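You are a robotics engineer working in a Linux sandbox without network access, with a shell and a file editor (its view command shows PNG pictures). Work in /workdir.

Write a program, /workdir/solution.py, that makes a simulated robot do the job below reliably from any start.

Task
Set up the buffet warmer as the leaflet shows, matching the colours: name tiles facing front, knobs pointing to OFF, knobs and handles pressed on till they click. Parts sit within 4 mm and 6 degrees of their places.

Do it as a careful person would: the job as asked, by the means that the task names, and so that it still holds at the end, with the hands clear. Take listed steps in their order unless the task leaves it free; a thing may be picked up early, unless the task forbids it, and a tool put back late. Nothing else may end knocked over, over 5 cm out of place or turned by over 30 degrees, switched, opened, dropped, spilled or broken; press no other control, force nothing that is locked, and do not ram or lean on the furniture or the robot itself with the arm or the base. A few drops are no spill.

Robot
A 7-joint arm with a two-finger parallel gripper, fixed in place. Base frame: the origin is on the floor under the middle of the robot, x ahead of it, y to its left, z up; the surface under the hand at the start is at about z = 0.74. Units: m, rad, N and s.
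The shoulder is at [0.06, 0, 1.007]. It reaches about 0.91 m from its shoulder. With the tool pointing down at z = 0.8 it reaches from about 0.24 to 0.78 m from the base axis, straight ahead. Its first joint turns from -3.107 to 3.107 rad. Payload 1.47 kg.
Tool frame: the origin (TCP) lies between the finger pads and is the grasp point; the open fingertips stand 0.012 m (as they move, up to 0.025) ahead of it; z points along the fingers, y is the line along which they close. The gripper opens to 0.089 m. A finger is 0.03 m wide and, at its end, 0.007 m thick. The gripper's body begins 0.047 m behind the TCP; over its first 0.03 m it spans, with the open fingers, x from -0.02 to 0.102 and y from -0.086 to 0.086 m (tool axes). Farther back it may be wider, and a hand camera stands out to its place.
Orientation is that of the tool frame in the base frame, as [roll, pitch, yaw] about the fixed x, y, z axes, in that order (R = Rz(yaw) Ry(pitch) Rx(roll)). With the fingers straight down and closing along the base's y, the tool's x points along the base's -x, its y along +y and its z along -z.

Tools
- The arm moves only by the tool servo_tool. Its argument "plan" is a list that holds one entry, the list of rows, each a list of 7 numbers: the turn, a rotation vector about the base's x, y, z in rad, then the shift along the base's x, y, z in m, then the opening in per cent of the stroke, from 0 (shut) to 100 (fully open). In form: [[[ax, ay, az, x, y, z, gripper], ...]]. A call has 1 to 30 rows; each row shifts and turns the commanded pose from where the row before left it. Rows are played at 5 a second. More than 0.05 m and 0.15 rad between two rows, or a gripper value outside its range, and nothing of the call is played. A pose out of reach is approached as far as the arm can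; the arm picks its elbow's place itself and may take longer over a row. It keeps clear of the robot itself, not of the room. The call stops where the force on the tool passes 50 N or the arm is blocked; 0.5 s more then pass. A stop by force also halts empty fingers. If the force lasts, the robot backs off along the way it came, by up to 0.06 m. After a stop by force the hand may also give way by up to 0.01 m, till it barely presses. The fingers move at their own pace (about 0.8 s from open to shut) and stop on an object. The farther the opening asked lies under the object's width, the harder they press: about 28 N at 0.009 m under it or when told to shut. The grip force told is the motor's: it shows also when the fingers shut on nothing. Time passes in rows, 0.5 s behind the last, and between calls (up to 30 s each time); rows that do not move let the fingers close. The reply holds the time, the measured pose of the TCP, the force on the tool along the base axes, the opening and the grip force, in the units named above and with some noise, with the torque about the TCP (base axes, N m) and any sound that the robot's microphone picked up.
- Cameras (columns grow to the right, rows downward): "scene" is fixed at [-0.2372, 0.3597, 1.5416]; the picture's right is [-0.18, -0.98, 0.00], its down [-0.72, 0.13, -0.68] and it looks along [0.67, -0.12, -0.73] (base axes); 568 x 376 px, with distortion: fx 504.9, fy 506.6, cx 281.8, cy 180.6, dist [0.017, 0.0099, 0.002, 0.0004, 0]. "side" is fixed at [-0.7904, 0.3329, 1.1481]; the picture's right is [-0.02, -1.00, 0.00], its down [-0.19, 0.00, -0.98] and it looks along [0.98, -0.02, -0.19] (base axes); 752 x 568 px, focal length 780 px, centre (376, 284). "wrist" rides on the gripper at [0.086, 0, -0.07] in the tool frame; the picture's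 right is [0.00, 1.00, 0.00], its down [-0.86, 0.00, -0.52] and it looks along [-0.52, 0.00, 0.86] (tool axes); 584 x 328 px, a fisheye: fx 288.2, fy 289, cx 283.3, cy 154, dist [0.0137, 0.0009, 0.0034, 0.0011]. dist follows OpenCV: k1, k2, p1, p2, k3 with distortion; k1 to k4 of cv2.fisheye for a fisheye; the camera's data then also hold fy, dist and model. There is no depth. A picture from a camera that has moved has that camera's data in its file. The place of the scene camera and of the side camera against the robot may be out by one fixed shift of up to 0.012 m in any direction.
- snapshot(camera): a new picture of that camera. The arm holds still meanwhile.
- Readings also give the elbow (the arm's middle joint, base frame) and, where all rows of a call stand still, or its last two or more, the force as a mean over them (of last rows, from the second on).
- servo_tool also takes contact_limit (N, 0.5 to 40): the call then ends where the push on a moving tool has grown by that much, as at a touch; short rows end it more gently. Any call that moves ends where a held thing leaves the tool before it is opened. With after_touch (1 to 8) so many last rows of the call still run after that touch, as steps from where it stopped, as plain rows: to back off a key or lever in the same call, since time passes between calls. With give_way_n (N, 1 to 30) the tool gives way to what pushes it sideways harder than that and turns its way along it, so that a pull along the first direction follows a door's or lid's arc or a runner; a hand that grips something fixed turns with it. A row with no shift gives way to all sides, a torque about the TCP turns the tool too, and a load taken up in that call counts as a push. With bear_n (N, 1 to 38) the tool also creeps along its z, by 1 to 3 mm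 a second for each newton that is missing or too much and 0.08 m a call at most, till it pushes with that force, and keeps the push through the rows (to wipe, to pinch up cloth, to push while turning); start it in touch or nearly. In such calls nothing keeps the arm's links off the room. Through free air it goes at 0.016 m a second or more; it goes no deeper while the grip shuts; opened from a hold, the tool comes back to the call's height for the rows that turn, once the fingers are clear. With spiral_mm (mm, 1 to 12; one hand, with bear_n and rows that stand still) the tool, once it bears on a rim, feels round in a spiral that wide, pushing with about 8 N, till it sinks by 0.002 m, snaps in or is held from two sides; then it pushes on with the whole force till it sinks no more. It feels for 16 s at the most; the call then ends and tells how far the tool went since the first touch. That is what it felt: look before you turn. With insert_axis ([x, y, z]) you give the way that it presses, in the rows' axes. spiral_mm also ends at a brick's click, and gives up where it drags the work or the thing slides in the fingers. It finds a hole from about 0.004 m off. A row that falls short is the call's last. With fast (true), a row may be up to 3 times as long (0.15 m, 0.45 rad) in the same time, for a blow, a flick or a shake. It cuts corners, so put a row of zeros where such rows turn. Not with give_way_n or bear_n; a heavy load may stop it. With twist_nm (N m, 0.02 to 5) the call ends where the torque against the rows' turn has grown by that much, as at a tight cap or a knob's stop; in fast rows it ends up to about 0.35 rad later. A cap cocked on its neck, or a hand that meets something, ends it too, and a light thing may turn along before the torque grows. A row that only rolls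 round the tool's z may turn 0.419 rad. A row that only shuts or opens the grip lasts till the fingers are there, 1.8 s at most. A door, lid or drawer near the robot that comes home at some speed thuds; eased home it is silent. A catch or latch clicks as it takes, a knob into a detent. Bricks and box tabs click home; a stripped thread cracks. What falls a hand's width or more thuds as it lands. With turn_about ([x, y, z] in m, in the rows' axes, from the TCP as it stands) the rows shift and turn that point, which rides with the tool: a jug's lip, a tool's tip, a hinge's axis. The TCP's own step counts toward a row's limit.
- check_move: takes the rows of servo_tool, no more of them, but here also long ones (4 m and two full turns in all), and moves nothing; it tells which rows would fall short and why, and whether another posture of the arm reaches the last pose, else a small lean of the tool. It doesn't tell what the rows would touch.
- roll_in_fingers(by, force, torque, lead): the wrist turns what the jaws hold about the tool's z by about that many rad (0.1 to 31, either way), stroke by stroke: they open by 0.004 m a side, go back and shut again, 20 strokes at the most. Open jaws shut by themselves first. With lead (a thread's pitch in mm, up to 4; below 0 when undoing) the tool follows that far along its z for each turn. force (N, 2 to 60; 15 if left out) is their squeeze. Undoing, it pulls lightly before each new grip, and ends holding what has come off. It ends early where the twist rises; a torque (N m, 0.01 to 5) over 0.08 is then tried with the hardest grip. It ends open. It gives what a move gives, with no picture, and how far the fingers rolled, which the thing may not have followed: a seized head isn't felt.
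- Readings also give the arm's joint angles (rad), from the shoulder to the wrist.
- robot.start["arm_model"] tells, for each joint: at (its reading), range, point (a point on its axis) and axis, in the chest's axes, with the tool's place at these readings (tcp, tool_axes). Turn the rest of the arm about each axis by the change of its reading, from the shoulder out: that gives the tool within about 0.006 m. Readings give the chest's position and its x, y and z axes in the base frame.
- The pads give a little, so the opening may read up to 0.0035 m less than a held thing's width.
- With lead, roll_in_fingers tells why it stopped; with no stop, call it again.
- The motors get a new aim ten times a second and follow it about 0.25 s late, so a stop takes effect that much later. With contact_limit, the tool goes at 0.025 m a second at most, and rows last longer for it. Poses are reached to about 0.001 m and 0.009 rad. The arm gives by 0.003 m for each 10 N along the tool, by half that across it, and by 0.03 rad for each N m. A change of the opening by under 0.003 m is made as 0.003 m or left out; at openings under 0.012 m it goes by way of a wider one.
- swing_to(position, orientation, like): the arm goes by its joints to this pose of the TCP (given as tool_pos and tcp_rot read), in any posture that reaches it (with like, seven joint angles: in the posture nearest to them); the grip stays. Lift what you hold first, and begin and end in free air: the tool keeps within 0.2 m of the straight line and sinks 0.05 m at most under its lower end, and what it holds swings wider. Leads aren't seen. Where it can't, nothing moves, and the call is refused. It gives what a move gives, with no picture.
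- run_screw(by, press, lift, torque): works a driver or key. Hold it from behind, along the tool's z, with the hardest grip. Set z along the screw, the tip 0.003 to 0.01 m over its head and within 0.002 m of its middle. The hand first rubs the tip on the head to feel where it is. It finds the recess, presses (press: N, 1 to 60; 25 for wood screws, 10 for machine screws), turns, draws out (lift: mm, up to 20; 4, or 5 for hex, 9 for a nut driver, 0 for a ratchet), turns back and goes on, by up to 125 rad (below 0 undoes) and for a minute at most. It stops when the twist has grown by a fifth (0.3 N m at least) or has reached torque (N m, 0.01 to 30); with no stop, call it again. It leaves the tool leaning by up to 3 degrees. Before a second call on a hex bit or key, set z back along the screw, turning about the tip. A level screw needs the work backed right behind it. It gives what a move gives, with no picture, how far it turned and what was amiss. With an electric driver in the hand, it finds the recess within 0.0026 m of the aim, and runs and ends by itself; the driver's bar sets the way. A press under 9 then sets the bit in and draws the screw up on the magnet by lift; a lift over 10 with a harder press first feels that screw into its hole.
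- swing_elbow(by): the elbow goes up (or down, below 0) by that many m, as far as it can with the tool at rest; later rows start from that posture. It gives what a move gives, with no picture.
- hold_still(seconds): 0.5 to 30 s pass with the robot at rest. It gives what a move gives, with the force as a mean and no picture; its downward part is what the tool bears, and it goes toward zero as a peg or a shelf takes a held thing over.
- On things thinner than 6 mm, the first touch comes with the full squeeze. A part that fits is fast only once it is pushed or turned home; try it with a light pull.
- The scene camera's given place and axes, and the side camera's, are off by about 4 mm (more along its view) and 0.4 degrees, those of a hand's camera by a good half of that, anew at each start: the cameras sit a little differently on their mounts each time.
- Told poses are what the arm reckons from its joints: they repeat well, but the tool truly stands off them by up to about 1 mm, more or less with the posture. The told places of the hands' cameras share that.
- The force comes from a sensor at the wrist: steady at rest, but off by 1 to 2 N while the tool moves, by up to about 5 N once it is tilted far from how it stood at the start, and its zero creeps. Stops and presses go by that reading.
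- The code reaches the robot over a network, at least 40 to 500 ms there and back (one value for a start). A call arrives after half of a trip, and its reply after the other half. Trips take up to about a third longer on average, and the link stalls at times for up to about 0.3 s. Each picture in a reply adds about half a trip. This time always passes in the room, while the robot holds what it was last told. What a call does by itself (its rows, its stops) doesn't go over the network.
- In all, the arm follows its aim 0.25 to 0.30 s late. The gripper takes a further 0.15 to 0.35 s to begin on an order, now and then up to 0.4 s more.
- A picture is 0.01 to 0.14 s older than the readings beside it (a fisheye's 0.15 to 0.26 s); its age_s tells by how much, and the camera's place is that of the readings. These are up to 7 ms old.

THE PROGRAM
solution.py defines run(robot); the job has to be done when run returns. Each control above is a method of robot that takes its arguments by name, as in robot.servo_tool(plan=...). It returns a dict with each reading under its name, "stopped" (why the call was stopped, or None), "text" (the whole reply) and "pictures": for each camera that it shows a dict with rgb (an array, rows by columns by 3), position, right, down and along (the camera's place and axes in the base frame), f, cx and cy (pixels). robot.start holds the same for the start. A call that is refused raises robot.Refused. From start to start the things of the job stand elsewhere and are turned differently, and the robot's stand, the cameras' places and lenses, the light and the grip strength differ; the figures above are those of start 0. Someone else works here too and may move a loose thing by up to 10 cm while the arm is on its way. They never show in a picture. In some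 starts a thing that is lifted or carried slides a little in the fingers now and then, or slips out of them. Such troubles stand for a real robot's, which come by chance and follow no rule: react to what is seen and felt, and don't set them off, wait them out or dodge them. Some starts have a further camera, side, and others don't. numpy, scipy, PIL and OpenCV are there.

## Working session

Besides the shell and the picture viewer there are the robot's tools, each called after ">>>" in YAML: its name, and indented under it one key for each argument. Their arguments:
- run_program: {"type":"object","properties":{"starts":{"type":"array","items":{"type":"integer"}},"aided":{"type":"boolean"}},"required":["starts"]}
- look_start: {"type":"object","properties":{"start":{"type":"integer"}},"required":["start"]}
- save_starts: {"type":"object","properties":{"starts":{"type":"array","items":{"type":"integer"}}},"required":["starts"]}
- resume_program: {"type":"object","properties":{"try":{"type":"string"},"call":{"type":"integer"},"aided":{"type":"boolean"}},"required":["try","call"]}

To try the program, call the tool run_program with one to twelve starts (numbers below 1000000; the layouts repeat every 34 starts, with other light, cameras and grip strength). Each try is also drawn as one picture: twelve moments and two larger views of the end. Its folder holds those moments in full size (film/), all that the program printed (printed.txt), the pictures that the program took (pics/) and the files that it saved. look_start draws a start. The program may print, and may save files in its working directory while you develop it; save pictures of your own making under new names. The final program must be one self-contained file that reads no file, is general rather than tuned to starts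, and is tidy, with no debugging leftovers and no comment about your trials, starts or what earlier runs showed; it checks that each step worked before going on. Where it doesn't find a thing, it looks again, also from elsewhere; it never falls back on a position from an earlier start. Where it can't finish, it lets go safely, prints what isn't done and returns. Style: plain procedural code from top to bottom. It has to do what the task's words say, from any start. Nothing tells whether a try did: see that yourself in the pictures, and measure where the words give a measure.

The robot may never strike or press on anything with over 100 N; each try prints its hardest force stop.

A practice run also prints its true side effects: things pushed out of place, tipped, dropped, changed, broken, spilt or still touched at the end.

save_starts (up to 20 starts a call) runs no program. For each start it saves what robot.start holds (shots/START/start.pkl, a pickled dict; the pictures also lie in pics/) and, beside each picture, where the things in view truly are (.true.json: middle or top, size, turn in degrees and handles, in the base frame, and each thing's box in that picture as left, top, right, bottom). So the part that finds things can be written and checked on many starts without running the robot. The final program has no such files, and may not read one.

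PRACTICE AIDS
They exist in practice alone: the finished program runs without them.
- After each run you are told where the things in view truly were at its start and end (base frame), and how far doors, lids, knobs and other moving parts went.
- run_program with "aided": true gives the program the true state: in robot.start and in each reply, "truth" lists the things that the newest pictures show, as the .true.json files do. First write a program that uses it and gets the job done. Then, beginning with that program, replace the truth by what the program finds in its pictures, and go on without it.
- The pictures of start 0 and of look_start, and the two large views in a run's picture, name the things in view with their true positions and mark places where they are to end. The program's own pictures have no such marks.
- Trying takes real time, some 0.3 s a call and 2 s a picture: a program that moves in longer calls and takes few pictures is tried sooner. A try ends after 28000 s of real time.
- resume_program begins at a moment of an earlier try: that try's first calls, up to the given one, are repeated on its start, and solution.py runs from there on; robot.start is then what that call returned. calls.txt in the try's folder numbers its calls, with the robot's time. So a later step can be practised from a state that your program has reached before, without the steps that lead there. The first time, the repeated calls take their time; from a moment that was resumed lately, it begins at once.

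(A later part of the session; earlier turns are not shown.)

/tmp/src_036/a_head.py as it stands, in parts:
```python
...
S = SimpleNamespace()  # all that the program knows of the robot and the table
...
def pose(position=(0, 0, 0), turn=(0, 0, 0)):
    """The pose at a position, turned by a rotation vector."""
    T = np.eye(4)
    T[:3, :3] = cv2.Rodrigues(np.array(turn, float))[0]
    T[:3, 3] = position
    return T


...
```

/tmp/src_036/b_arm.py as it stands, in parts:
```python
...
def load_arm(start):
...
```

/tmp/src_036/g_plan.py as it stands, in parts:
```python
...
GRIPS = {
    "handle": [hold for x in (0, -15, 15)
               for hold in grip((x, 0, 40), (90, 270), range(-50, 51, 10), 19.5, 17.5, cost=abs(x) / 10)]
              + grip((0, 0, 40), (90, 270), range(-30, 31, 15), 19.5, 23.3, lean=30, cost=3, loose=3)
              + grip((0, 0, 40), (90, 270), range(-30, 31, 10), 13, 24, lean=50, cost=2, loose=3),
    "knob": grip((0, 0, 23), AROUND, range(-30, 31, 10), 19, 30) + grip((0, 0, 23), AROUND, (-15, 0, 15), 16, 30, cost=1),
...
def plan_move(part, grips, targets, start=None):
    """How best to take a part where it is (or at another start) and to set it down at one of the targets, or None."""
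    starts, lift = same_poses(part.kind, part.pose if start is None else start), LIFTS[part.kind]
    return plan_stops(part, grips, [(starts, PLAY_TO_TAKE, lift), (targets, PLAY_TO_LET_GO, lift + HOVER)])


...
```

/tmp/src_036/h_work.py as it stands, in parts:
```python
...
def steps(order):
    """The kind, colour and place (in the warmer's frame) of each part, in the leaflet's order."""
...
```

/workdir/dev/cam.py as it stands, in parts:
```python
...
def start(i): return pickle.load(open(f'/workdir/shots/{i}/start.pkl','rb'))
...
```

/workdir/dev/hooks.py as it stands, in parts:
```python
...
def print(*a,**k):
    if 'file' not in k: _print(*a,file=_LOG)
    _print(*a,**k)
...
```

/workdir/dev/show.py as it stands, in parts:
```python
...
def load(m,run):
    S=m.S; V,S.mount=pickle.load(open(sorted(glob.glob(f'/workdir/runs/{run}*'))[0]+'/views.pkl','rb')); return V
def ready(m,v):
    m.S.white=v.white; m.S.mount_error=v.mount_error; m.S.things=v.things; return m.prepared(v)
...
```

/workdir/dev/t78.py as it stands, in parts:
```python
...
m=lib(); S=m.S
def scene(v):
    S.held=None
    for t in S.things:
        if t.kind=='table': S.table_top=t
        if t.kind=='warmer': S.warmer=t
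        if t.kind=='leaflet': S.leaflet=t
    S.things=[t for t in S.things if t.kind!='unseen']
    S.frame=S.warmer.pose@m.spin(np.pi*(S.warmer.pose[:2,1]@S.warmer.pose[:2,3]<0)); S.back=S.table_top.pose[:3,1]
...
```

>>> run_program:
  starts: [172,173,175,181,185,187,189,193,196,197,200,203]

```text
start 172: the program ran to its end; ended at 1330 s after 604 calls; force stops 0; side effects: none; picture: runs/036_start172/film.png
truly, at the start (base frame, m): buffet warmer middle [0.521, 0.324, 0.783], turned 136.0 degrees; yellow crock middle [0.218, 0.491, 0.778], turned 47.0 degrees; crock lid middle [0.546, -0.039, 0.763], turned 41.0 degrees; yellow name tile middle [0.321, 0.168, 0.774], turned -48.0 degrees; yellow buffet spoon middle [0.483, 0.024, 0.816], turned -42.0 degrees; red crock middle [0.334, 0.6, 0.778], turned 3.0 degrees; crock lid middle [0.745, -0.124, 0.763], turned 49.0 degrees; red name tile middle [0.219, 0.279, 0.774], turned -48.0 degrees; red buffet spoon middle [0.439, 0.064, 0.816], turned -42.0 degrees; green crock middle [0.142, 0.371, 0.778], turned -38.0 degrees; crock lid middle [0.679, 0.0, 0.763], turned 45.0 degrees; green name tile middle [0.27, 0.224, 0.774], turned -48.0 degrees; green buffet spoon middle [0.394, 0.104, 0.816], turned -42.0 degrees; white heat knob middle [0.269, 0.348, 0.75], turned -3.0 degrees; white heat knob middle [0.299, 0.288, 0.75], turned -112.0 degrees; white heat knob middle [0.371, 0.246, 0.75], turned -66.0 degrees
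truly, at the end (base frame, m): buffet warmer middle [0.521, 0.323, 0.783], turned 136.0 degrees; yellow crock middle [0.596, 0.22, 0.803], turned 2.0 degrees; crock lid middle [0.415, 0.394, 0.859], turned 87.0 degrees; yellow name tile middle [0.681, 0.271, 0.794], turned 136.0 degrees; yellow buffet spoon middle [0.544, 0.166, 0.844], turned 136.0 degrees; red crock middle [0.504, 0.306, 0.803], turned -26.0 degrees; crock lid middle [0.505, 0.306, 0.859], turned 96.0 degrees; red name tile middle [0.59, 0.357, 0.794], turned 137.0 degrees; red buffet spoon middle [0.453, 0.253, 0.844], turned 136.0 degrees; green crock middle [0.414, 0.394, 0.803], turned -49.0 degrees; crock lid middle [0.597, 0.22, 0.859], turned 61.0 degrees; green name tile middle [0.5, 0.443, 0.794], turned 136.0 degrees; green buffet spoon middle [0.362, 0.339, 0.844], turned 136.0 degrees; white heat knob middle [0.549, 0.396, 0.782], turned 137.0 degrees; white heat knob middle [0.639, 0.31, 0.782], turned 138.0 degrees; white heat knob middle [0.458, 0.483, 0.782], turned 137.0 degrees
the warmer is set up

start 173: the program ran to its end; ended at 1311 s after 647 calls; force stops 0; side effects: none; picture: runs/036_start173/film.png
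truly, at the start (base frame, m): buffet warmer middle [0.547, 0.37, 0.783], turned -46.0 degrees; yellow crock middle [0.251, 0.512, 0.778], turned -114.0 degrees; crock lid middle [0.588, 0.001, 0.763], turned 45.0 degrees; yellow name tile middle [0.37, 0.201, 0.774], turned -42.0 degrees; yellow buffet spoon middle [0.493, 0.047, 0.816], turned -41.0 degrees; red crock middle [0.304, 0.646, 0.778], turned 126.0 degrees; crock lid middle [0.759, -0.092, 0.763], turned 140.0 degrees; red name tile middle [0.258, 0.301, 0.774], turned -42.0 degrees; red buffet spoon middle [0.448, 0.086, 0.816], turned -41.0 degrees; green crock middle [0.161, 0.409, 0.778], turned -143.0 degrees; crock lid middle [0.714, 0.035, 0.763], turned 45.0 degrees; green name tile middle [0.314, 0.251, 0.774], turned -42.0 degrees; green buffet spoon middle [0.403, 0.126, 0.816], turned -41.0 degrees; white heat knob middle [0.273, 0.396, 0.75], turned -22.0 degrees; white heat knob middle [0.317, 0.346, 0.75], turned -104.0 degrees; white heat knob middle [0.375, 0.285, 0.75], turned 8.0 degrees
truly, at the end (base frame, m): buffet warmer middle [0.547, 0.37, 0.783], turned -46.0 degrees; yellow crock middle [0.478, 0.476, 0.803], turned -131.0 degrees; crock lid middle [0.478, 0.476, 0.859], turned 89.0 degrees; yellow name tile middle [0.389, 0.43, 0.794], turned -46.0 degrees; yellow buffet spoon middle [0.531, 0.527, 0.844], turned -44.0 degrees; red crock middle [0.563, 0.385, 0.803], turned 96.0 degrees; crock lid middle [0.652, 0.295, 0.859], turned 169.0 degrees; red name tile middle [0.477, 0.339, 0.794], turned -46.0 degrees; red buffet spoon middle [0.617, 0.437, 0.844], turned -47.0 degrees; green crock middle [0.651, 0.295, 0.803], turned 156.0 degrees; crock lid middle [0.563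, 0.385, 0.859], turned 89.0 degrees; green name tile middle [0.562, 0.25, 0.794], turned -46.0 degrees; green buffet spoon middle [0.704, 0.346, 0.844], turned -43.0 degrees; white heat knob middle [0.602, 0.208, 0.782], turned -44.0 degrees; white heat knob middle [0.429, 0.389, 0.782], turned -45.0 degrees; white heat knob middle [0.515, 0.298, 0.782], turned -46.0 degrees
the warmer is set up

start 175: the program ran to its end; ended at 2044 s after 817 calls; force stops 0; side effects: none; picture: runs/036_start175/film.png
truly, at the start (base frame, m): buffet warmer middle [0.578, 0.41, 0.783], turned -39.0 degrees; yellow crock middle [0.28, 0.539, 0.778], turned -31.0 degrees; crock lid middle [0.641, -0.013, 0.763], turned -179.0 degrees; yellow name tile middle [0.392, 0.217, 0.774], turned -55.0 degrees; yellow buffet spoon middle [0.554, 0.103, 0.816], turned -42.0 degrees; red crock middle [0.388, 0.682, 0.778], turned 110.0 degrees; crock lid middle [0.768, -0.126, 0.763], turned -123.0 degrees; red name tile middle [0.306, 0.34, 0.774], turned -55.0 degrees; red buffet spoon middle [0.509, 0.143, 0.816], turned -42.0 degrees; green crock middle [0.167, 0.457, 0.778], turned 122.0 degrees; crock lid middle [0.75, 0.071, 0.763], turned 45.0 degrees; green name tile middle [0.349, 0.279, 0.774], turned -55.0 degrees; green buffet spoon middle [0.464, 0.182, 0.816], turned -42.0 degrees; white heat knob middle [0.333, 0.413, 0.75], turned -47.0 degrees; white heat knob middle [0.376, 0.369, 0.75], turned -95.0 degrees; white heat knob middle [0.415, 0.324, 0.75], turned 16.0 degrees
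truly, at the end (base frame, m): buffet warmer middle [0.578, 0.41, 0.783], turned -39.0 degrees; yellow crock middle [0.494, 0.507, 0.803], turned -55.0 degrees; crock lid middle [0.494, 0.507, 0.859], turned -126.0 degrees; yellow name tile middle [0.414, 0.449, 0.794], turned -39.0 degrees; yellow buffet spoon middle [0.541, 0.565, 0.844], turned -39.0 degrees; red crock middle [0.593, 0.429, 0.803], turned 87.0 degrees; crock lid middle [0.691, 0.35, 0.859], turned -71.0 degrees; red name tile middle [0.513, 0.371, 0.794], turned -39.0 degrees; red buffet spoon middle [0.638, 0.486, 0.844], turned -38.0 degrees; green crock middle [0.689, 0.35, 0.803], turned 99.0 degrees; crock lid middle [0.593, 0.428, 0.859], turned 81.0 degrees; green name tile middle [0.61, 0.293, 0.794], turned -39.0 degrees; green buffet spoon middle [0.736, 0.408, 0.844], turned -40.0 degrees; white heat knob middle [0.654, 0.257, 0.782], turned -39.0 degrees; white heat knob middle [0.459, 0.413, 0.782], turned -39.0 degrees; white heat knob middle [0.556, 0.335, 0.782], turned -39.0 degrees
the green tile: it is not in the fingers
the green tile: it is not where it was
the green tile: it is not where it was
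the green tile: it is not where it was
the warmer is set up

start 181: the program ran to its end; ended at 1173 s after 582 calls; force stops 0; side effects: none; picture: runs/036_start181/film.png
truly, at the start (base frame, m): buffet warmer middle [0.608, 0.322, 0.783], turned -48.0 degrees; yellow crock middle [0.28, 0.472, 0.778], turned -88.0 degrees; crock lid middle [0.624, -0.052, 0.763], turned 57.0 degrees; yellow name tile middle [0.384, 0.136, 0.774], turned -47.0 degrees; yellow buffet spoon middle [0.526, 0.013, 0.816], turned -46.0 degrees; red crock middle [0.427, 0.613, 0.778], turned -165.0 degrees; crock lid middle [0.815, -0.124, 0.763], turned 13.0 degrees; red name tile middle [0.281, 0.246, 0.774], turned -47.0 degrees; red buffet spoon middle [0.484, 0.056, 0.816], turned -46.0 degrees; green crock middle [0.179, 0.365, 0.778], turned -127.0 degrees; crock lid middle [0.75, 0.0, 0.763], turned 45.0 degrees; green name tile middle [0.332, 0.191, 0.774], turned -47.0 degrees; green buffet spoon middle [0.442, 0.099, 0.816], turned -46.0 degrees; white heat knob middle [0.308, 0.321, 0.75], turned -27.0 degrees; white heat knob middle [0.39, 0.309, 0.75], turned -42.0 degrees; white heat knob middle [0.453, 0.252, 0.75], turned 17.0 degrees
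truly, at the end (base frame, m): buffet warmer middle [0.608, 0.322, 0.783], turned -48.0 degrees; yellow crock middle [0.541, 0.429, 0.803], turned -105.0 degrees; crock lid middle [0.627, 0.337, 0.859], turned 83.0 degrees; yellow name tile middle [0.453, 0.386, 0.794], turned -48.0 degrees; yellow buffet spoon middle [0.597, 0.48, 0.844], turned -50.0 degrees; red crock middle [0.626, 0.337, 0.803], turned 145.0 degrees; crock lid middle [0.709, 0.242, 0.859], turned 55.0 degrees; red name tile middle [0.536, 0.294, 0.794], turned -48.0 degrees; red buffet spoon middle [0.68, 0.386, 0.844], turned -48.0 degrees; green crock middle [0.709, 0.244, 0.803], turned -176.0 degrees; crock lid middle [0.541, 0.429, 0.859], turned 57.0 degrees; green name tile middle [0.62, 0.201, 0.794], turned -48.0 degrees; green buffet spoon middle [0.764, 0.293, 0.844], turned -49.0 degrees; white heat knob middle [0.491, 0.344, 0.782], turned -48.0 degrees; white heat knob middle [0.574, 0.251, 0.782], turned -49.0 degrees; white heat knob middle [0.658, 0.158, 0.782], turned -47.0 degrees
the warmer is set up

start 185: the program ran to its end; ended at 1081 s after 552 calls; force stops 0; side effects: none; picture: runs/036_start185/film.png
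truly, at the start (base frame, m): buffet warmer middle [0.507, 0.321, 0.783], turned -47.0 degrees; yellow crock middle [0.226, 0.473, 0.778], turned -56.0 degrees; crock lid middle [0.567, -0.053, 0.763], turned 47.0 degrees; yellow name tile middle [0.301, 0.171, 0.774], turned -46.0 degrees; yellow buffet spoon middle [0.439, 0.027, 0.816], turned -50.0 degrees; red crock middle [0.32, 0.589, 0.778], turned 45.0 degrees; crock lid middle [0.755, -0.133, 0.763], turned -18.0 degrees; red name tile middle [0.196, 0.279, 0.774], turned -46.0 degrees; red buffet spoon middle [0.4, 0.073, 0.816], turned -50.0 degrees; green crock middle [0.135, 0.377, 0.778], turned 124.0 degrees; crock lid middle [0.679, 0.0, 0.763], turned 45.0 degrees; green name tile middle [0.248, 0.225, 0.774], turned -46.0 degrees; green buffet spoon middle [0.362, 0.119, 0.816], turned -50.0 degrees; white heat knob middle [0.253, 0.345, 0.75], turned -21.0 degrees; white heat knob middle [0.292, 0.299, 0.75], turned -82.0 degrees; white heat knob middle [0.334, 0.258, 0.75], turned 6.0 degrees
truly, at the end (base frame, m): buffet warmer middle [0.507, 0.321, 0.783], turned -47.0 degrees; yellow crock middle [0.437, 0.427, 0.803], turned -70.0 degrees; crock lid middle [0.523, 0.336, 0.859], turned 76.0 degrees; yellow name tile middle [0.35, 0.381, 0.794], turned -47.0 degrees; yellow buffet spoon middle [0.491, 0.478, 0.844], turned -47.0 degrees; red crock middle [0.524, 0.335, 0.803], turned 13.0 degrees; crock lid middle [0.611, 0.245, 0.859], turned 25.0 degrees; red name tile middle [0.435, 0.291, 0.794], turned -47.0 degrees; red buffet spoon middle [0.577, 0.388, 0.844], turned -47.0 degrees; green crock middle [0.609, 0.246, 0.803], turned 63.0 degrees; crock lid middle [0.438, 0.427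, 0.859], turned 89.0 degrees; green name tile middle [0.521, 0.2, 0.794], turned -47.0 degrees; green buffet spoon middle [0.663, 0.296, 0.844], turned -45.0 degrees; white heat knob middle [0.561, 0.159, 0.782], turned -47.0 degrees; white heat knob middle [0.475, 0.249, 0.782], turned -46.0 degrees; white heat knob middle [0.389, 0.34, 0.782], turned -46.0 degrees
the warmer is set up

start 187: the program ran to its end; ended at 1199 s after 529 calls; force stops 0; side effects: none; picture: runs/036_start187/film.png
truly, at the start (base frame, m): buffet warmer middle [0.622, 0.333, 0.783], turned -47.0 degrees; yellow crock middle [0.378, 0.518, 0.778], turned -106.0 degrees; crock lid middle [0.746, -0.105, 0.763], turned 49.0 degrees; yellow name tile middle [0.442, 0.154, 0.774], turned -44.0 degrees; yellow buffet spoon middle [0.609, 0.042, 0.816], turned -48.0 degrees; red crock middle [0.494, 0.631, 0.778], turned 17.0 degrees; crock lid middle [0.9, -0.192, 0.763], turned -86.0 degrees; red name tile middle [0.334, 0.258, 0.774], turned -44.0 degrees; red buffet spoon middle [0.569, 0.087, 0.816], turned -48.0 degrees; green crock middle [0.281, 0.387, 0.778], turned -11.0 degrees; crock lid middle [0.805, 0.011, 0.763], turned 50.0 degrees; green name tile middle [0.388, 0.206, 0.774], turned -44.0 degrees; green buffet spoon middle [0.529, 0.131, 0.816], turned -48.0 degrees; white heat knob middle [0.382, 0.322, 0.75], turned 8.0 degrees; white heat knob middle [0.424, 0.278, 0.75], turned 93.0 degrees; white heat knob middle [0.489, 0.249, 0.75], turned 24.0 degrees
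truly, at the end (base frame, m): buffet warmer middle [0.623, 0.333, 0.783], turned -47.0 degrees; yellow crock middle [0.555, 0.441, 0.803], turned -93.0 degrees; crock lid middle [0.554, 0.441, 0.859], turned 107.0 degrees; yellow name tile middle [0.466, 0.397, 0.794], turned -47.0 degrees; yellow buffet spoon middle [0.609, 0.491, 0.844], turned -48.0 degrees; red crock middle [0.64, 0.349, 0.803], turned -29.0 degrees; crock lid middle [0.724, 0.255, 0.859], turned 17.0 degrees; red name tile middle [0.551, 0.305, 0.794], turned -48.0 degrees; red buffet spoon middle [0.694, 0.4, 0.844], turned -47.0 degrees; green crock middle [0.725, 0.255, 0.803], turned -44.0 degrees; crock lid middle [0.64, 0.349, 0.859], turned 77.0 degrees; green name tile middle [0.636, 0.213, 0.794], turned -47.0 degrees; green buffet spoon middle [0.779, 0.307, 0.844], turned -47.0 degrees; white heat knob middle [0.59, 0.262, 0.782], turned -48.0 degrees; white heat knob middle [0.674, 0.17, 0.782], turned -47.0 degrees; white heat knob middle [0.505, 0.354, 0.782], turned -46.0 degrees
the warmer is set up

start 189: the program ran to its end; ended at 1347 s after 608 calls; force stops 0; side effects: none; picture: runs/036_start189/film.png
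truly, at the start (base frame, m): buffet warmer middle [0.569, 0.392, 0.783], turned -45.0 degrees; yellow crock middle [0.264, 0.566, 0.778], turned -76.0 degrees; crock lid middle [0.63, 0.022, 0.763], turned 49.0 degrees; yellow name tile middle [0.368, 0.222, 0.774], turned -46.0 degrees; yellow buffet spoon middle [0.528, 0.074, 0.816], turned -52.0 degrees; red crock middle [0.399, 0.646, 0.778], turned -121.0 degrees; crock lid middle [0.843, -0.095, 0.763], turned -154.0 degrees; red name tile middle [0.264, 0.33, 0.774], turned -46.0 degrees; red buffet spoon middle [0.491, 0.121, 0.816], turned -52.0 degrees; green crock middle [0.194, 0.423, 0.778], turned 32.0 degrees; crock lid middle [0.75, 0.071, 0.763], turned 45.0 degrees; green name tile middle [0.316, 0.276, 0.774], turned -46.0 degrees; green buffet spoon middle [0.454, 0.168, 0.816], turned -52.0 degrees; white heat knob middle [0.321, 0.405, 0.75], turned -24.0 degrees; white heat knob middle [0.37, 0.37, 0.75], turned -78.0 degrees; white heat knob middle [0.405, 0.304, 0.75], turned 32.0 degrees
truly, at the end (base frame, m): buffet warmer middle [0.569, 0.392, 0.783], turned -45.0 degrees; yellow crock middle [0.497, 0.498, 0.803], turned -91.0 degrees; crock lid middle [0.497, 0.498, 0.859], turned 94.0 degrees; yellow name tile middle [0.41, 0.45, 0.794], turned -45.0 degrees; yellow buffet spoon middle [0.549, 0.549, 0.844], turned -45.0 degrees; red crock middle [0.584, 0.408, 0.803], turned -180.0 degrees; crock lid middle [0.674, 0.321, 0.859], turned -124.0 degrees; red name tile middle [0.499, 0.361, 0.794], turned -45.0 degrees; red buffet spoon middle [0.637, 0.461, 0.844], turned -45.0 degrees; green crock middle [0.673, 0.321, 0.803], turned -27.0 degrees; crock lid middle [0.585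, 0.409, 0.859], turned 90.0 degrees; green name tile middle [0.586, 0.272, 0.794], turned -45.0 degrees; green buffet spoon middle [0.726, 0.372, 0.844], turned -45.0 degrees; white heat knob middle [0.539, 0.32, 0.782], turned -45.0 degrees; white heat knob middle [0.451, 0.408, 0.782], turned -45.0 degrees; white heat knob middle [0.627, 0.231, 0.782], turned -48.0 degrees
the warmer is set up

start 193: the program ran to its end; ended at 1115 s after 581 calls; force stops 0; side effects: none; picture: runs/036_start193/film.png
truly, at the start (base frame, m): buffet warmer middle [0.618, 0.343, 0.783], turned -44.0 degrees; yellow crock middle [0.334, 0.526, 0.778], turned -176.0 degrees; crock lid middle [0.663, -0.03, 0.763], turned 48.0 degrees; yellow name tile middle [0.425, 0.234, 0.774], turned -44.0 degrees; yellow buffet spoon middle [0.548, 0.075, 0.816], turned -49.0 degrees; red crock middle [0.424, 0.643, 0.778], turned -135.0 degrees; crock lid middle [0.872, -0.102, 0.763], turned 97.0 degrees; red name tile middle [0.318, 0.339, 0.774], turned -44.0 degrees; red buffet spoon middle [0.509, 0.121, 0.816], turned -49.0 degrees; green crock middle [0.205, 0.425, 0.778], turned -76.0 degrees; crock lid middle [0.772, 0.04, 0.763], turned 50.0 degrees; green name tile middle [0.371, 0.286, 0.774], turned -44.0 degrees; green buffet spoon middle [0.47, 0.166, 0.816], turned -49.0 degrees; white heat knob middle [0.359, 0.4, 0.75], turned -9.0 degrees; white heat knob middle [0.415, 0.332, 0.75], turned -95.0 degrees; white heat knob middle [0.469, 0.291, 0.75], turned 13.0 degrees
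truly, at the end (base frame, m): buffet warmer middle [0.619, 0.343, 0.783], turned -44.0 degrees; yellow crock middle [0.545, 0.446, 0.803], turned 154.0 degrees; crock lid middle [0.546, 0.446, 0.859], turned 94.0 degrees; yellow name tile middle [0.459, 0.398, 0.794], turned -44.0 degrees; yellow buffet spoon middle [0.598, 0.499, 0.844], turned -45.0 degrees; red crock middle [0.635, 0.359, 0.803], turned -120.0 degrees; crock lid middle [0.724, 0.27, 0.859], turned 113.0 degrees; red name tile middle [0.549, 0.31, 0.794], turned -44.0 degrees; red buffet spoon middle [0.686, 0.413, 0.844], turned -44.0 degrees; green crock middle [0.724, 0.27, 0.803], turned -153.0 degrees; crock lid middle [0.635, 0.359, 0.859], turned 80.0 degrees; green name tile middle [0.639, 0.223, 0.794], turned -44.0 degrees; green buffet spoon middle [0.776, 0.324, 0.844], turned -45.0 degrees; white heat knob middle [0.5, 0.358, 0.782], turned -42.0 degrees; white heat knob middle [0.589, 0.27, 0.782], turned -46.0 degrees; white heat knob middle [0.679, 0.183, 0.782], turned -46.0 degrees
the green crock: it is not where it was
the warmer is set up

start 196: the program ran to its end; ended at 1234 s after 546 calls; force stops 0; side effects: none; picture: runs/036_start196/film.png
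truly, at the start (base frame, m): buffet warmer middle [0.599, 0.469, 0.783], turned -42.0 degrees; yellow crock middle [0.266, 0.621, 0.778], turned -126.0 degrees; crock lid middle [0.658, 0.066, 0.763], turned 45.0 degrees; yellow name tile middle [0.381, 0.326, 0.774], turned -38.0 degrees; yellow buffet spoon middle [0.537, 0.173, 0.816], turned -48.0 degrees; red crock middle [0.376, 0.705, 0.778], turned 134.0 degrees; crock lid middle [0.847, -0.007, 0.763], turned -152.0 degrees; red name tile middle [0.263, 0.419, 0.774], turned -38.0 degrees; red buffet spoon middle [0.497, 0.217, 0.816], turned -48.0 degrees; green crock middle [0.182, 0.519, 0.778], turned 121.0 degrees; crock lid middle [0.77, 0.121, 0.763], turned 47.0 degrees; green name tile middle [0.322, 0.373, 0.774], turned -38.0 degrees; green buffet spoon middle [0.457, 0.262, 0.816], turned -48.0 degrees; white heat knob middle [0.312, 0.519, 0.75], turned -39.0 degrees; white heat knob middle [0.374, 0.47, 0.75], turned -114.0 degrees; white heat knob middle [0.429, 0.378, 0.75], turned 42.0 degrees
truly, at the end (base frame, m): buffet warmer middle [0.599, 0.469, 0.783], turned -42.0 degrees; yellow crock middle [0.521, 0.569, 0.803], turned 174.0 degrees; crock lid middle [0.614, 0.486, 0.859], turned 78.0 degrees; yellow name tile middle [0.437, 0.516, 0.794], turned -42.0 degrees; yellow buffet spoon middle [0.57, 0.625, 0.844], turned -42.0 degrees; red crock middle [0.613, 0.487, 0.803], turned 92.0 degrees; crock lid middle [0.708, 0.404, 0.859], turned -119.0 degrees; red name tile middle [0.53, 0.433, 0.794], turned -42.0 degrees; red buffet spoon middle [0.664, 0.541, 0.844], turned -41.0 degrees; green crock middle [0.708, 0.403, 0.803], turned 82.0 degrees; crock lid middle [0.521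, 0.57, 0.859], turned 80.0 degrees; green name tile middle [0.624, 0.35, 0.794], turned -41.0 degrees; green buffet spoon middle [0.637, 0.24, 0.76], turned 131.0 degrees; white heat knob middle [0.48, 0.478, 0.782], turned -39.0 degrees; white heat knob middle [0.573, 0.395, 0.782], turned -41.0 degrees; white heat knob middle [0.667, 0.312, 0.782], turned -42.0 degrees
the green spoon: there is no clear way for the arm
the green spoon: there is no place to look from
the green spoon: there is no place to look from
the green spoon: there is no place to look from
the green spoon: there is no place to look from
the green spoon: there is no place to look from
the green spoon: there is no place to look from
stopped: the green spoon cannot be put in its place
putting down: the hand has no room at its place
not done: the green spoon

start 197: the program ran to its end; ended at 1201 s after 619 calls; force stops 0; side effects: none; picture: runs/036_start197/film.png
truly, at the start (base frame, m): buffet warmer middle [0.445, 0.391, 0.783], turned -47.0 degrees; yellow crock middle [0.175, 0.537, 0.778], turned 129.0 degrees; crock lid middle [0.535, -0.034, 0.763], turned 133.0 degrees; yellow name tile middle [0.291, 0.185, 0.774], turned -44.0 degrees; yellow buffet spoon middle [0.412, 0.045, 0.816], turned -46.0 degrees; red crock middle [0.27, 0.641, 0.778], turned 79.0 degrees; crock lid middle [0.713, -0.096, 0.763], turned -62.0 degrees; red name tile middle [0.184, 0.29, 0.774], turned -44.0 degrees; red buffet spoon middle [0.37, 0.088, 0.816], turned -46.0 degrees; green crock middle [0.11, 0.411, 0.778], turned 65.0 degrees; crock lid middle [0.646, 0.025, 0.763], turned 48.0 degrees; green name tile middle [0.237, 0.238, 0.774], turned -44.0 degrees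; green buffet spoon middle [0.329, 0.131, 0.816], turned -46.0 degrees; white heat knob middle [0.21, 0.374, 0.75], turned -19.0 degrees; white heat knob middle [0.264, 0.347, 0.75], turned -88.0 degrees; white heat knob middle [0.309, 0.283, 0.75], turned -10.0 degrees
truly, at the end (base frame, m): buffet warmer middle [0.445, 0.391, 0.783], turned -47.0 degrees; yellow crock middle [0.377, 0.498, 0.803], turned 128.0 degrees; crock lid middle [0.462, 0.406, 0.859], turned 176.0 degrees; yellow name tile middle [0.288, 0.454, 0.794], turned -47.0 degrees; yellow buffet spoon middle [0.431, 0.549, 0.844], turned -47.0 degrees; red crock middle [0.462, 0.405, 0.803], turned 62.0 degrees; crock lid middle [0.547, 0.314, 0.859], turned -19.0 degrees; red name tile middle [0.374, 0.362, 0.794], turned -47.0 degrees; red buffet spoon middle [0.517, 0.457, 0.844], turned -48.0 degrees; green crock middle [0.546, 0.314, 0.803], turned 23.0 degrees; crock lid middle [0.378, 0.499, 0.859], turned 106.0 degrees; green name tile middle [0.459, 0.271, 0.794], turned -47.0 degrees; green buffet spoon middle [0.601, 0.366, 0.844], turned -47.0 degrees; white heat knob middle [0.497, 0.228, 0.782], turned -48.0 degrees; white heat knob middle [0.412, 0.32, 0.782], turned -46.0 degrees; white heat knob middle [0.327, 0.411, 0.782], turned -47.0 degrees
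the green crock: it is not where it was
the warmer is set up

start 200: the program ran to its end; ended at 1558 s after 700 calls; force stops 0; side effects: none; picture: runs/036_start200/film.png
truly, at the start (base frame, m): buffet warmer middle [0.673, 0.334, 0.783], turned -42.0 degrees; yellow crock middle [0.386, 0.489, 0.778], turned 48.0 degrees; crock lid middle [0.673, -0.054, 0.763], turned -42.0 degrees; yellow name tile middle [0.436, 0.154, 0.774], turned -47.0 degrees; yellow buffet spoon middle [0.627, 0.037, 0.816], turned -45.0 degrees; red crock middle [0.477, 0.589, 0.778], turned -17.0 degrees; crock lid middle [0.916, -0.136, 0.763], turned -157.0 degrees; red name tile middle [0.333, 0.264, 0.774], turned -47.0 degrees; red buffet spoon middle [0.585, 0.08, 0.816], turned -45.0 degrees; green crock middle [0.275, 0.409, 0.778], turned 54.0 degrees; crock lid middle [0.809, -0.011, 0.763], turned 42.0 degrees; green name tile middle [0.385, 0.209, 0.774], turned -47.0 degrees; green buffet spoon middle [0.543, 0.122, 0.816], turned -45.0 degrees; white heat knob middle [0.386, 0.361, 0.75], turned -19.0 degrees; white heat knob middle [0.417, 0.285, 0.75], turned 81.0 degrees; white heat knob middle [0.492, 0.27, 0.75], turned 47.0 degrees
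truly, at the end (base frame, m): buffet warmer middle [0.673, 0.334, 0.783], turned -42.0 degrees; yellow crock middle [0.595, 0.436, 0.803], turned 37.0 degrees; crock lid middle [0.595, 0.436, 0.859], turned -9.0 degrees; yellow name tile middle [0.511, 0.383, 0.794], turned -42.0 degrees; yellow buffet spoon middle [0.646, 0.49, 0.844], turned -43.0 degrees; red crock middle [0.688, 0.35, 0.803], turned -44.0 degrees; crock lid middle [0.781, 0.268, 0.859], turned -152.0 degrees; red name tile middle [0.604, 0.299, 0.794], turned -42.0 degrees; red buffet spoon middle [0.739, 0.406, 0.844], turned -42.0 degrees; green crock middle [0.783, 0.268, 0.803], turned 13.0 degrees; crock lid middle [0.689, 0.351, 0.859], turned 75.0 degrees; green name tile middle [0.699, 0.215, 0.794], turned -42.0 degrees; green buffet spoon middle [0.831, 0.323, 0.844], turned -41.0 degrees; white heat knob middle [0.554, 0.344, 0.782], turned -42.0 degrees; white heat knob middle [0.74, 0.177, 0.782], turned -43.0 degrees; white heat knob middle [0.647, 0.261, 0.782], turned -42.0 degrees
a knob: it is not in the fingers
the yellow tile: it has moved
the warmer is set up

start 203: the program ran to its end; ended at 1421 s after 705 calls; force stops 0; side effects: none; picture: runs/036_start203/film.png
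truly, at the start (base frame, m): buffet warmer middle [0.623, 0.285, 0.783], turned -41.0 degrees; yellow crock middle [0.333, 0.482, 0.778], turned -140.0 degrees; crock lid middle [0.72, -0.039, 0.763], turned 54.0 degrees; yellow name tile middle [0.408, 0.111, 0.774], turned -45.0 degrees; yellow buffet spoon middle [0.567, -0.038, 0.816], turned -55.0 degrees; red crock middle [0.458, 0.552, 0.778], turned 50.0 degrees; crock lid middle [0.751, -0.203, 0.763], turned 18.0 degrees; red name tile middle [0.302, 0.217, 0.774], turned -45.0 degrees; red buffet spoon middle [0.533, 0.011, 0.816], turned -55.0 degrees; green crock middle [0.26, 0.345, 0.778], turned 36.0 degrees; crock lid middle [0.87, -0.116, 0.763], turned -137.0 degrees; green name tile middle [0.355, 0.164, 0.774], turned -45.0 degrees; green buffet spoon middle [0.499, 0.06, 0.816], turned -55.0 degrees; white heat knob middle [0.344, 0.298, 0.75], turned -14.0 degrees; white heat knob middle [0.415, 0.261, 0.75], turned -49.0 degrees; white heat knob middle [0.455, 0.227, 0.75], turned 33.0 degrees
truly, at the end (base frame, m): buffet warmer middle [0.623, 0.285, 0.783], turned -41.0 degrees; yellow crock middle [0.545, 0.385, 0.803], turned -151.0 degrees; crock lid middle [0.544, 0.386, 0.859], turned 87.0 degrees; yellow name tile middle [0.46, 0.331, 0.794], turned -41.0 degrees; yellow buffet spoon middle [0.593, 0.441, 0.844], turned -42.0 degrees; red crock middle [0.639, 0.302, 0.803], turned 9.0 degrees; crock lid middle [0.639, 0.302, 0.859], turned 67.0 degrees; red name tile middle [0.554, 0.248, 0.794], turned -41.0 degrees; red buffet spoon middle [0.686, 0.358, 0.844], turned -41.0 degrees; green crock middle [0.731, 0.219, 0.803], turned -5.0 degrees; crock lid middle [0.732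, 0.218, 0.859], turned -103.0 degrees; green name tile middle [0.649, 0.165, 0.794], turned -41.0 degrees; green buffet spoon middle [0.781, 0.275, 0.844], turned -42.0 degrees; white heat knob middle [0.691, 0.128, 0.782], turned -41.0 degrees; white heat knob middle [0.597, 0.211, 0.782], turned -40.0 degrees; white heat knob middle [0.504, 0.293, 0.782], turned -41.0 degrees
a knob: the fingers did not get hold of it
the red spoon: it is not in the fingers
the red spoon: it does not go into its seat
the warmer is set up
```

```bash
cd /workdir; tail -32 runs/036_start196/calls.txt | tr '\n' ';'; echo; ls runs/036_start196 ; ls runs/036_start196/pics | tail -6; python - <<'E'
import json,glob
for f in sorted(glob.glob('/workdir/runs/036_start196/pics/*wrist.json'))[-3:]:
    d=json.load(open(f)); print(f[-15:],{k:d[k] for k in('position','along','right')})
E
head -c 1500 runs/036_start196/calls.txt | head -3
```

```text
514 1129.9 s snapshot;515 1131.7 s servo_tool;516 1133.0 s servo_tool;517 1135.8 s servo_tool;518 1137.0 s servo_tool;519 1138.3 s servo_tool;520 1140.2 s servo_tool;521 1142.2 s servo_tool;522 1144.9 s servo_tool;523 1147.5 s servo_tool;524 1150.7 s servo_tool;525 1153.5 s servo_tool;526 1156.1 s servo_tool;527 1158.7 s servo_tool;528 1161.2 s servo_tool;529 1163.6 s servo_tool;530 1165.7 s servo_tool;531 1167.8 s servo_tool;532 1169.8 s servo_tool;533 1171.6 s servo_tool;534 1174.0 s servo_tool;535 1175.1 s servo_tool;536 1211.9 s servo_tool;537 1218.8 s servo_tool;538 1220.9 s servo_tool;539 1222.6 s servo_tool;540 1224.7 s servo_tool;541 1226.0 s servo_tool;542 1228.2 s swing_to;543 1230.1 s swing_to;544 1232.1 s swing_to;545 1233.4 s servo_tool;
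calls.txt
film
film.png
pics
printed.txt
solution.py
557_wrist.json
557_wrist.png
560_wrist.json
560_wrist.png
567_wrist.json
567_wrist.png
/557_wrist.json {'position': [0.6172, 0.4857, 1.0847], 'along': [0.0606, 0.1044, -0.9927], 'right': [0.7119, -0.7017, -0.0303]}
/560_wrist.json {'position': [0.4513, 0.2306, 0.9922], 'along': [-0.1018, 0.0414, -0.994], 'right': [0.7183, -0.6882, -0.1022]}
/567_wrist.json {'position': [0.4344, 0.2413, 1.0259], 'along': [0.1109, 0.0995, -0.9888], 'right': [0.6649, -0.7469, -0.0006]}
1 5.2 s swing_to
2 7.1 s swing_to
3 9.0 s swing_to
```

View /workdir/runs/036_start196/film.png

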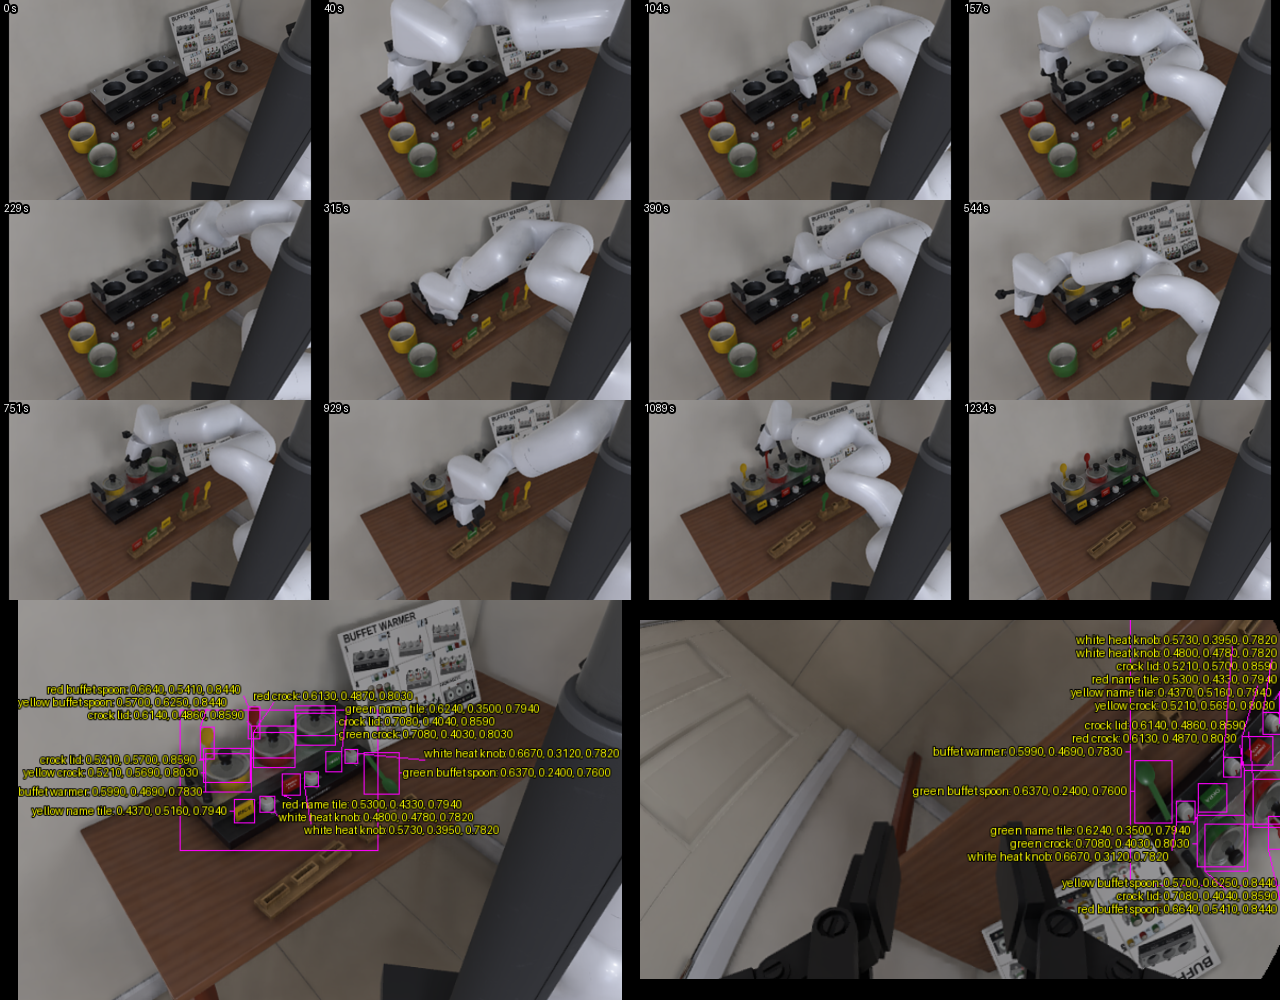

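```bash
cd /workdir && python - <<'E'
import glob,re,numpy as np
n=0
for f in sorted(glob.glob('runs/03[23]*/log.txt')+glob.glob('runs/02[69]*/log.txt')):
    for blk in open(f).read().split('TAKE ')[1:]:
        l=blk.split('\n')[0]; q=np.array(l.split('[')[-1].strip(']').split(),float); n+=1
        if q[5]<0.15: print(f[5:8],int(f.split('start')[1].split('/')[0])%34,l[:62],q,'REF' if 'refused' in blk else '')
print(n)
E
cd dev; cat > t91.py <<'E'
from t78 import *
import pickle
run='033_start162'; V=load(m,run); v=ready(m,V[74]); scene(v); m.load_arm(pickle.load(open('/workdir/shots/26/start.pkl','rb')))
p=[t for t in S.things if t.kind=='spoon' and t.colour=='green'][0]; T=[S.warmer.pose@m.steps(m.COLOURS)[-1][2]]
for g in m.GRIPS['spoon']:
    pl=m.plan_move(p,[g],T)
    if pl: print('%.1f'%pl.cost,np.round(g.tool[:3,2],1),np.round(g.tool[:3,0],1),[np.round(s.back,1) for s in pl.stations],[np.round(s.above[4:],1) for s in pl.stations])
E
python t91.py
```

```text
029 6 lid None cost 2.0 w29 grip z [-0.   0.8 -0.6] x [-0.   0.6  0. [-0.5  1.   0.5  1.3  0.5  0.1 -1.1] 
029 20 spoon green cost 2.4 w34 grip z [-0.   0.6 -0.8] x [-0.   0.8  [ 0.7 -0.3 -0.3  2.8 -0.6 -0.1  0.4] 
032 26 tile yellow cost 4.8 w44 grip z [0.  0.5 0.9] x [ 0.  -0.9  0. [ 2.   0.3 -0.7  2.3 -0.3  0.1 -2.4] 
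032 26 tile green cost 8.6 w44 grip z [ 0.  -0.8 -0.6] x [ 0.  -0.6   [ 2.5  0.7 -1.7  3.1 -0.8 -0.9 -2.1] REF
032 26 tile green cost 8.6 w44 grip z [ 0.  -0.8 -0.6] x [ 0.  -0.6   [ 2.5  0.7 -1.7  3.1 -0.8 -0.9 -2.1] REF
032 30 lid None cost 2.2 w29 grip z [-0.   0.8 -0.6] x [-0.   0.6  0. [-0.   1.  -0.2  1.4 -0.1 -0.1  0.3] 
033 26 spoon green cost 4.7 w34 grip z [-0.   0.8 -0.6] x [-0.   0.6  [ 0.3 -0.2 -0.   3.  -0.7 -0.6  0.3] REF
799
4.8 [-0.   0.8 -0.6] [-0.   0.6  0.8] [array([ 0.4, -0.2, -0. ,  3. , -0.5, -0.6,  0.2]), array([ 0.3,  0.7,  0.4,  1.5,  0.5,  0.1, -0.8])] [array([-0.5, -0.5,  0.2]), array([ 0.4,  0.3, -0.7])]
7.7 [-0.   0.9 -0.5] [-0.   0.5  0.9] [array([ 0.4,  0.1, -0. ,  3. , -0.3, -1. ,  0. ]), array([-0. ,  0.9,  0.7,  1.7, -0.2, -0.2, -0.4])] [array([-0.3, -0.9,  0.1]), array([-0.2, -0. , -0.4])]
```

```bash
cd /workdir; cmp solution.py /tmp/solution_036.py && echo same; wc solution.py; ls runs | tail -15; ls runs/036_start172* | head -30
```

```text
same
 1832 12244 91832 solution.py
035_start138
035_start145
035_start162
036_start172
036_start173
036_start175
036_start181
036_start185
036_start187
036_start189
036_start193
036_start196
036_start197
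036_start200
036_start203
calls.txt
film
film.png
pics
printed.txt
solution.py
```

```bash
cd /workdir; ls runs/036_start172/film; python3 -c "
from PIL import Image
import glob
for f in sorted(glob.glob('runs/036_start172/film/*')): print(f, Image.open(f).size)
print(Image.open('runs/036_start172/film.png').size)
"; for d in runs/036_*; do echo $d; tail -3 $d/printed.txt; done
```

```text
00_0s.png
01_38s.png
02_105s.png
03_155s.png
04_218s.png
05_303s.png
06_475s.png
07_660s.png
08_865s.png
09_1014s.png
10_1188s.png
11_1330s.png
runs/036_start172/film/00_0s.png (640, 400)
runs/036_start172/film/01_38s.png (640, 400)
runs/036_start172/film/02_105s.png (640, 400)
runs/036_start172/film/03_155s.png (640, 400)
runs/036_start172/film/04_218s.png (640, 400)
runs/036_start172/film/05_303s.png (640, 400)
runs/036_start172/film/06_475s.png (640, 400)
runs/036_start172/film/07_660s.png (640, 400)
runs/036_start172/film/08_865s.png (640, 400)
runs/036_start172/film/09_1014s.png (640, 400)
runs/036_start172/film/10_1188s.png (640, 400)
runs/036_start172/film/11_1330s.png (640, 400)
(1280, 1000)
runs/036_start172
the warmer is set up
runs/036_start173
the warmer is set up
runs/036_start175
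the green tile: it is not where it was
the green tile: it is not where it was
the warmer is set up
runs/036_start181
the warmer is set up
runs/036_start185
the warmer is set up
runs/036_start187
the warmer is set up
runs/036_start189
the warmer is set up
runs/036_start193
the green crock: it is not where it was
the warmer is set up
runs/036_start196
stopped: the green spoon cannot be put in its place
putting down: the hand has no room at its place
not done: the green spoon
runs/036_start197
the green crock: it is not where it was
the warmer is set up
runs/036_start200
a knob: it is not in the fingers
the yellow tile: it has moved
the warmer is set up
runs/036_start203
the red spoon: it is not in the fingers
the red spoon: it does not go into its seat
the warmer is set up
```

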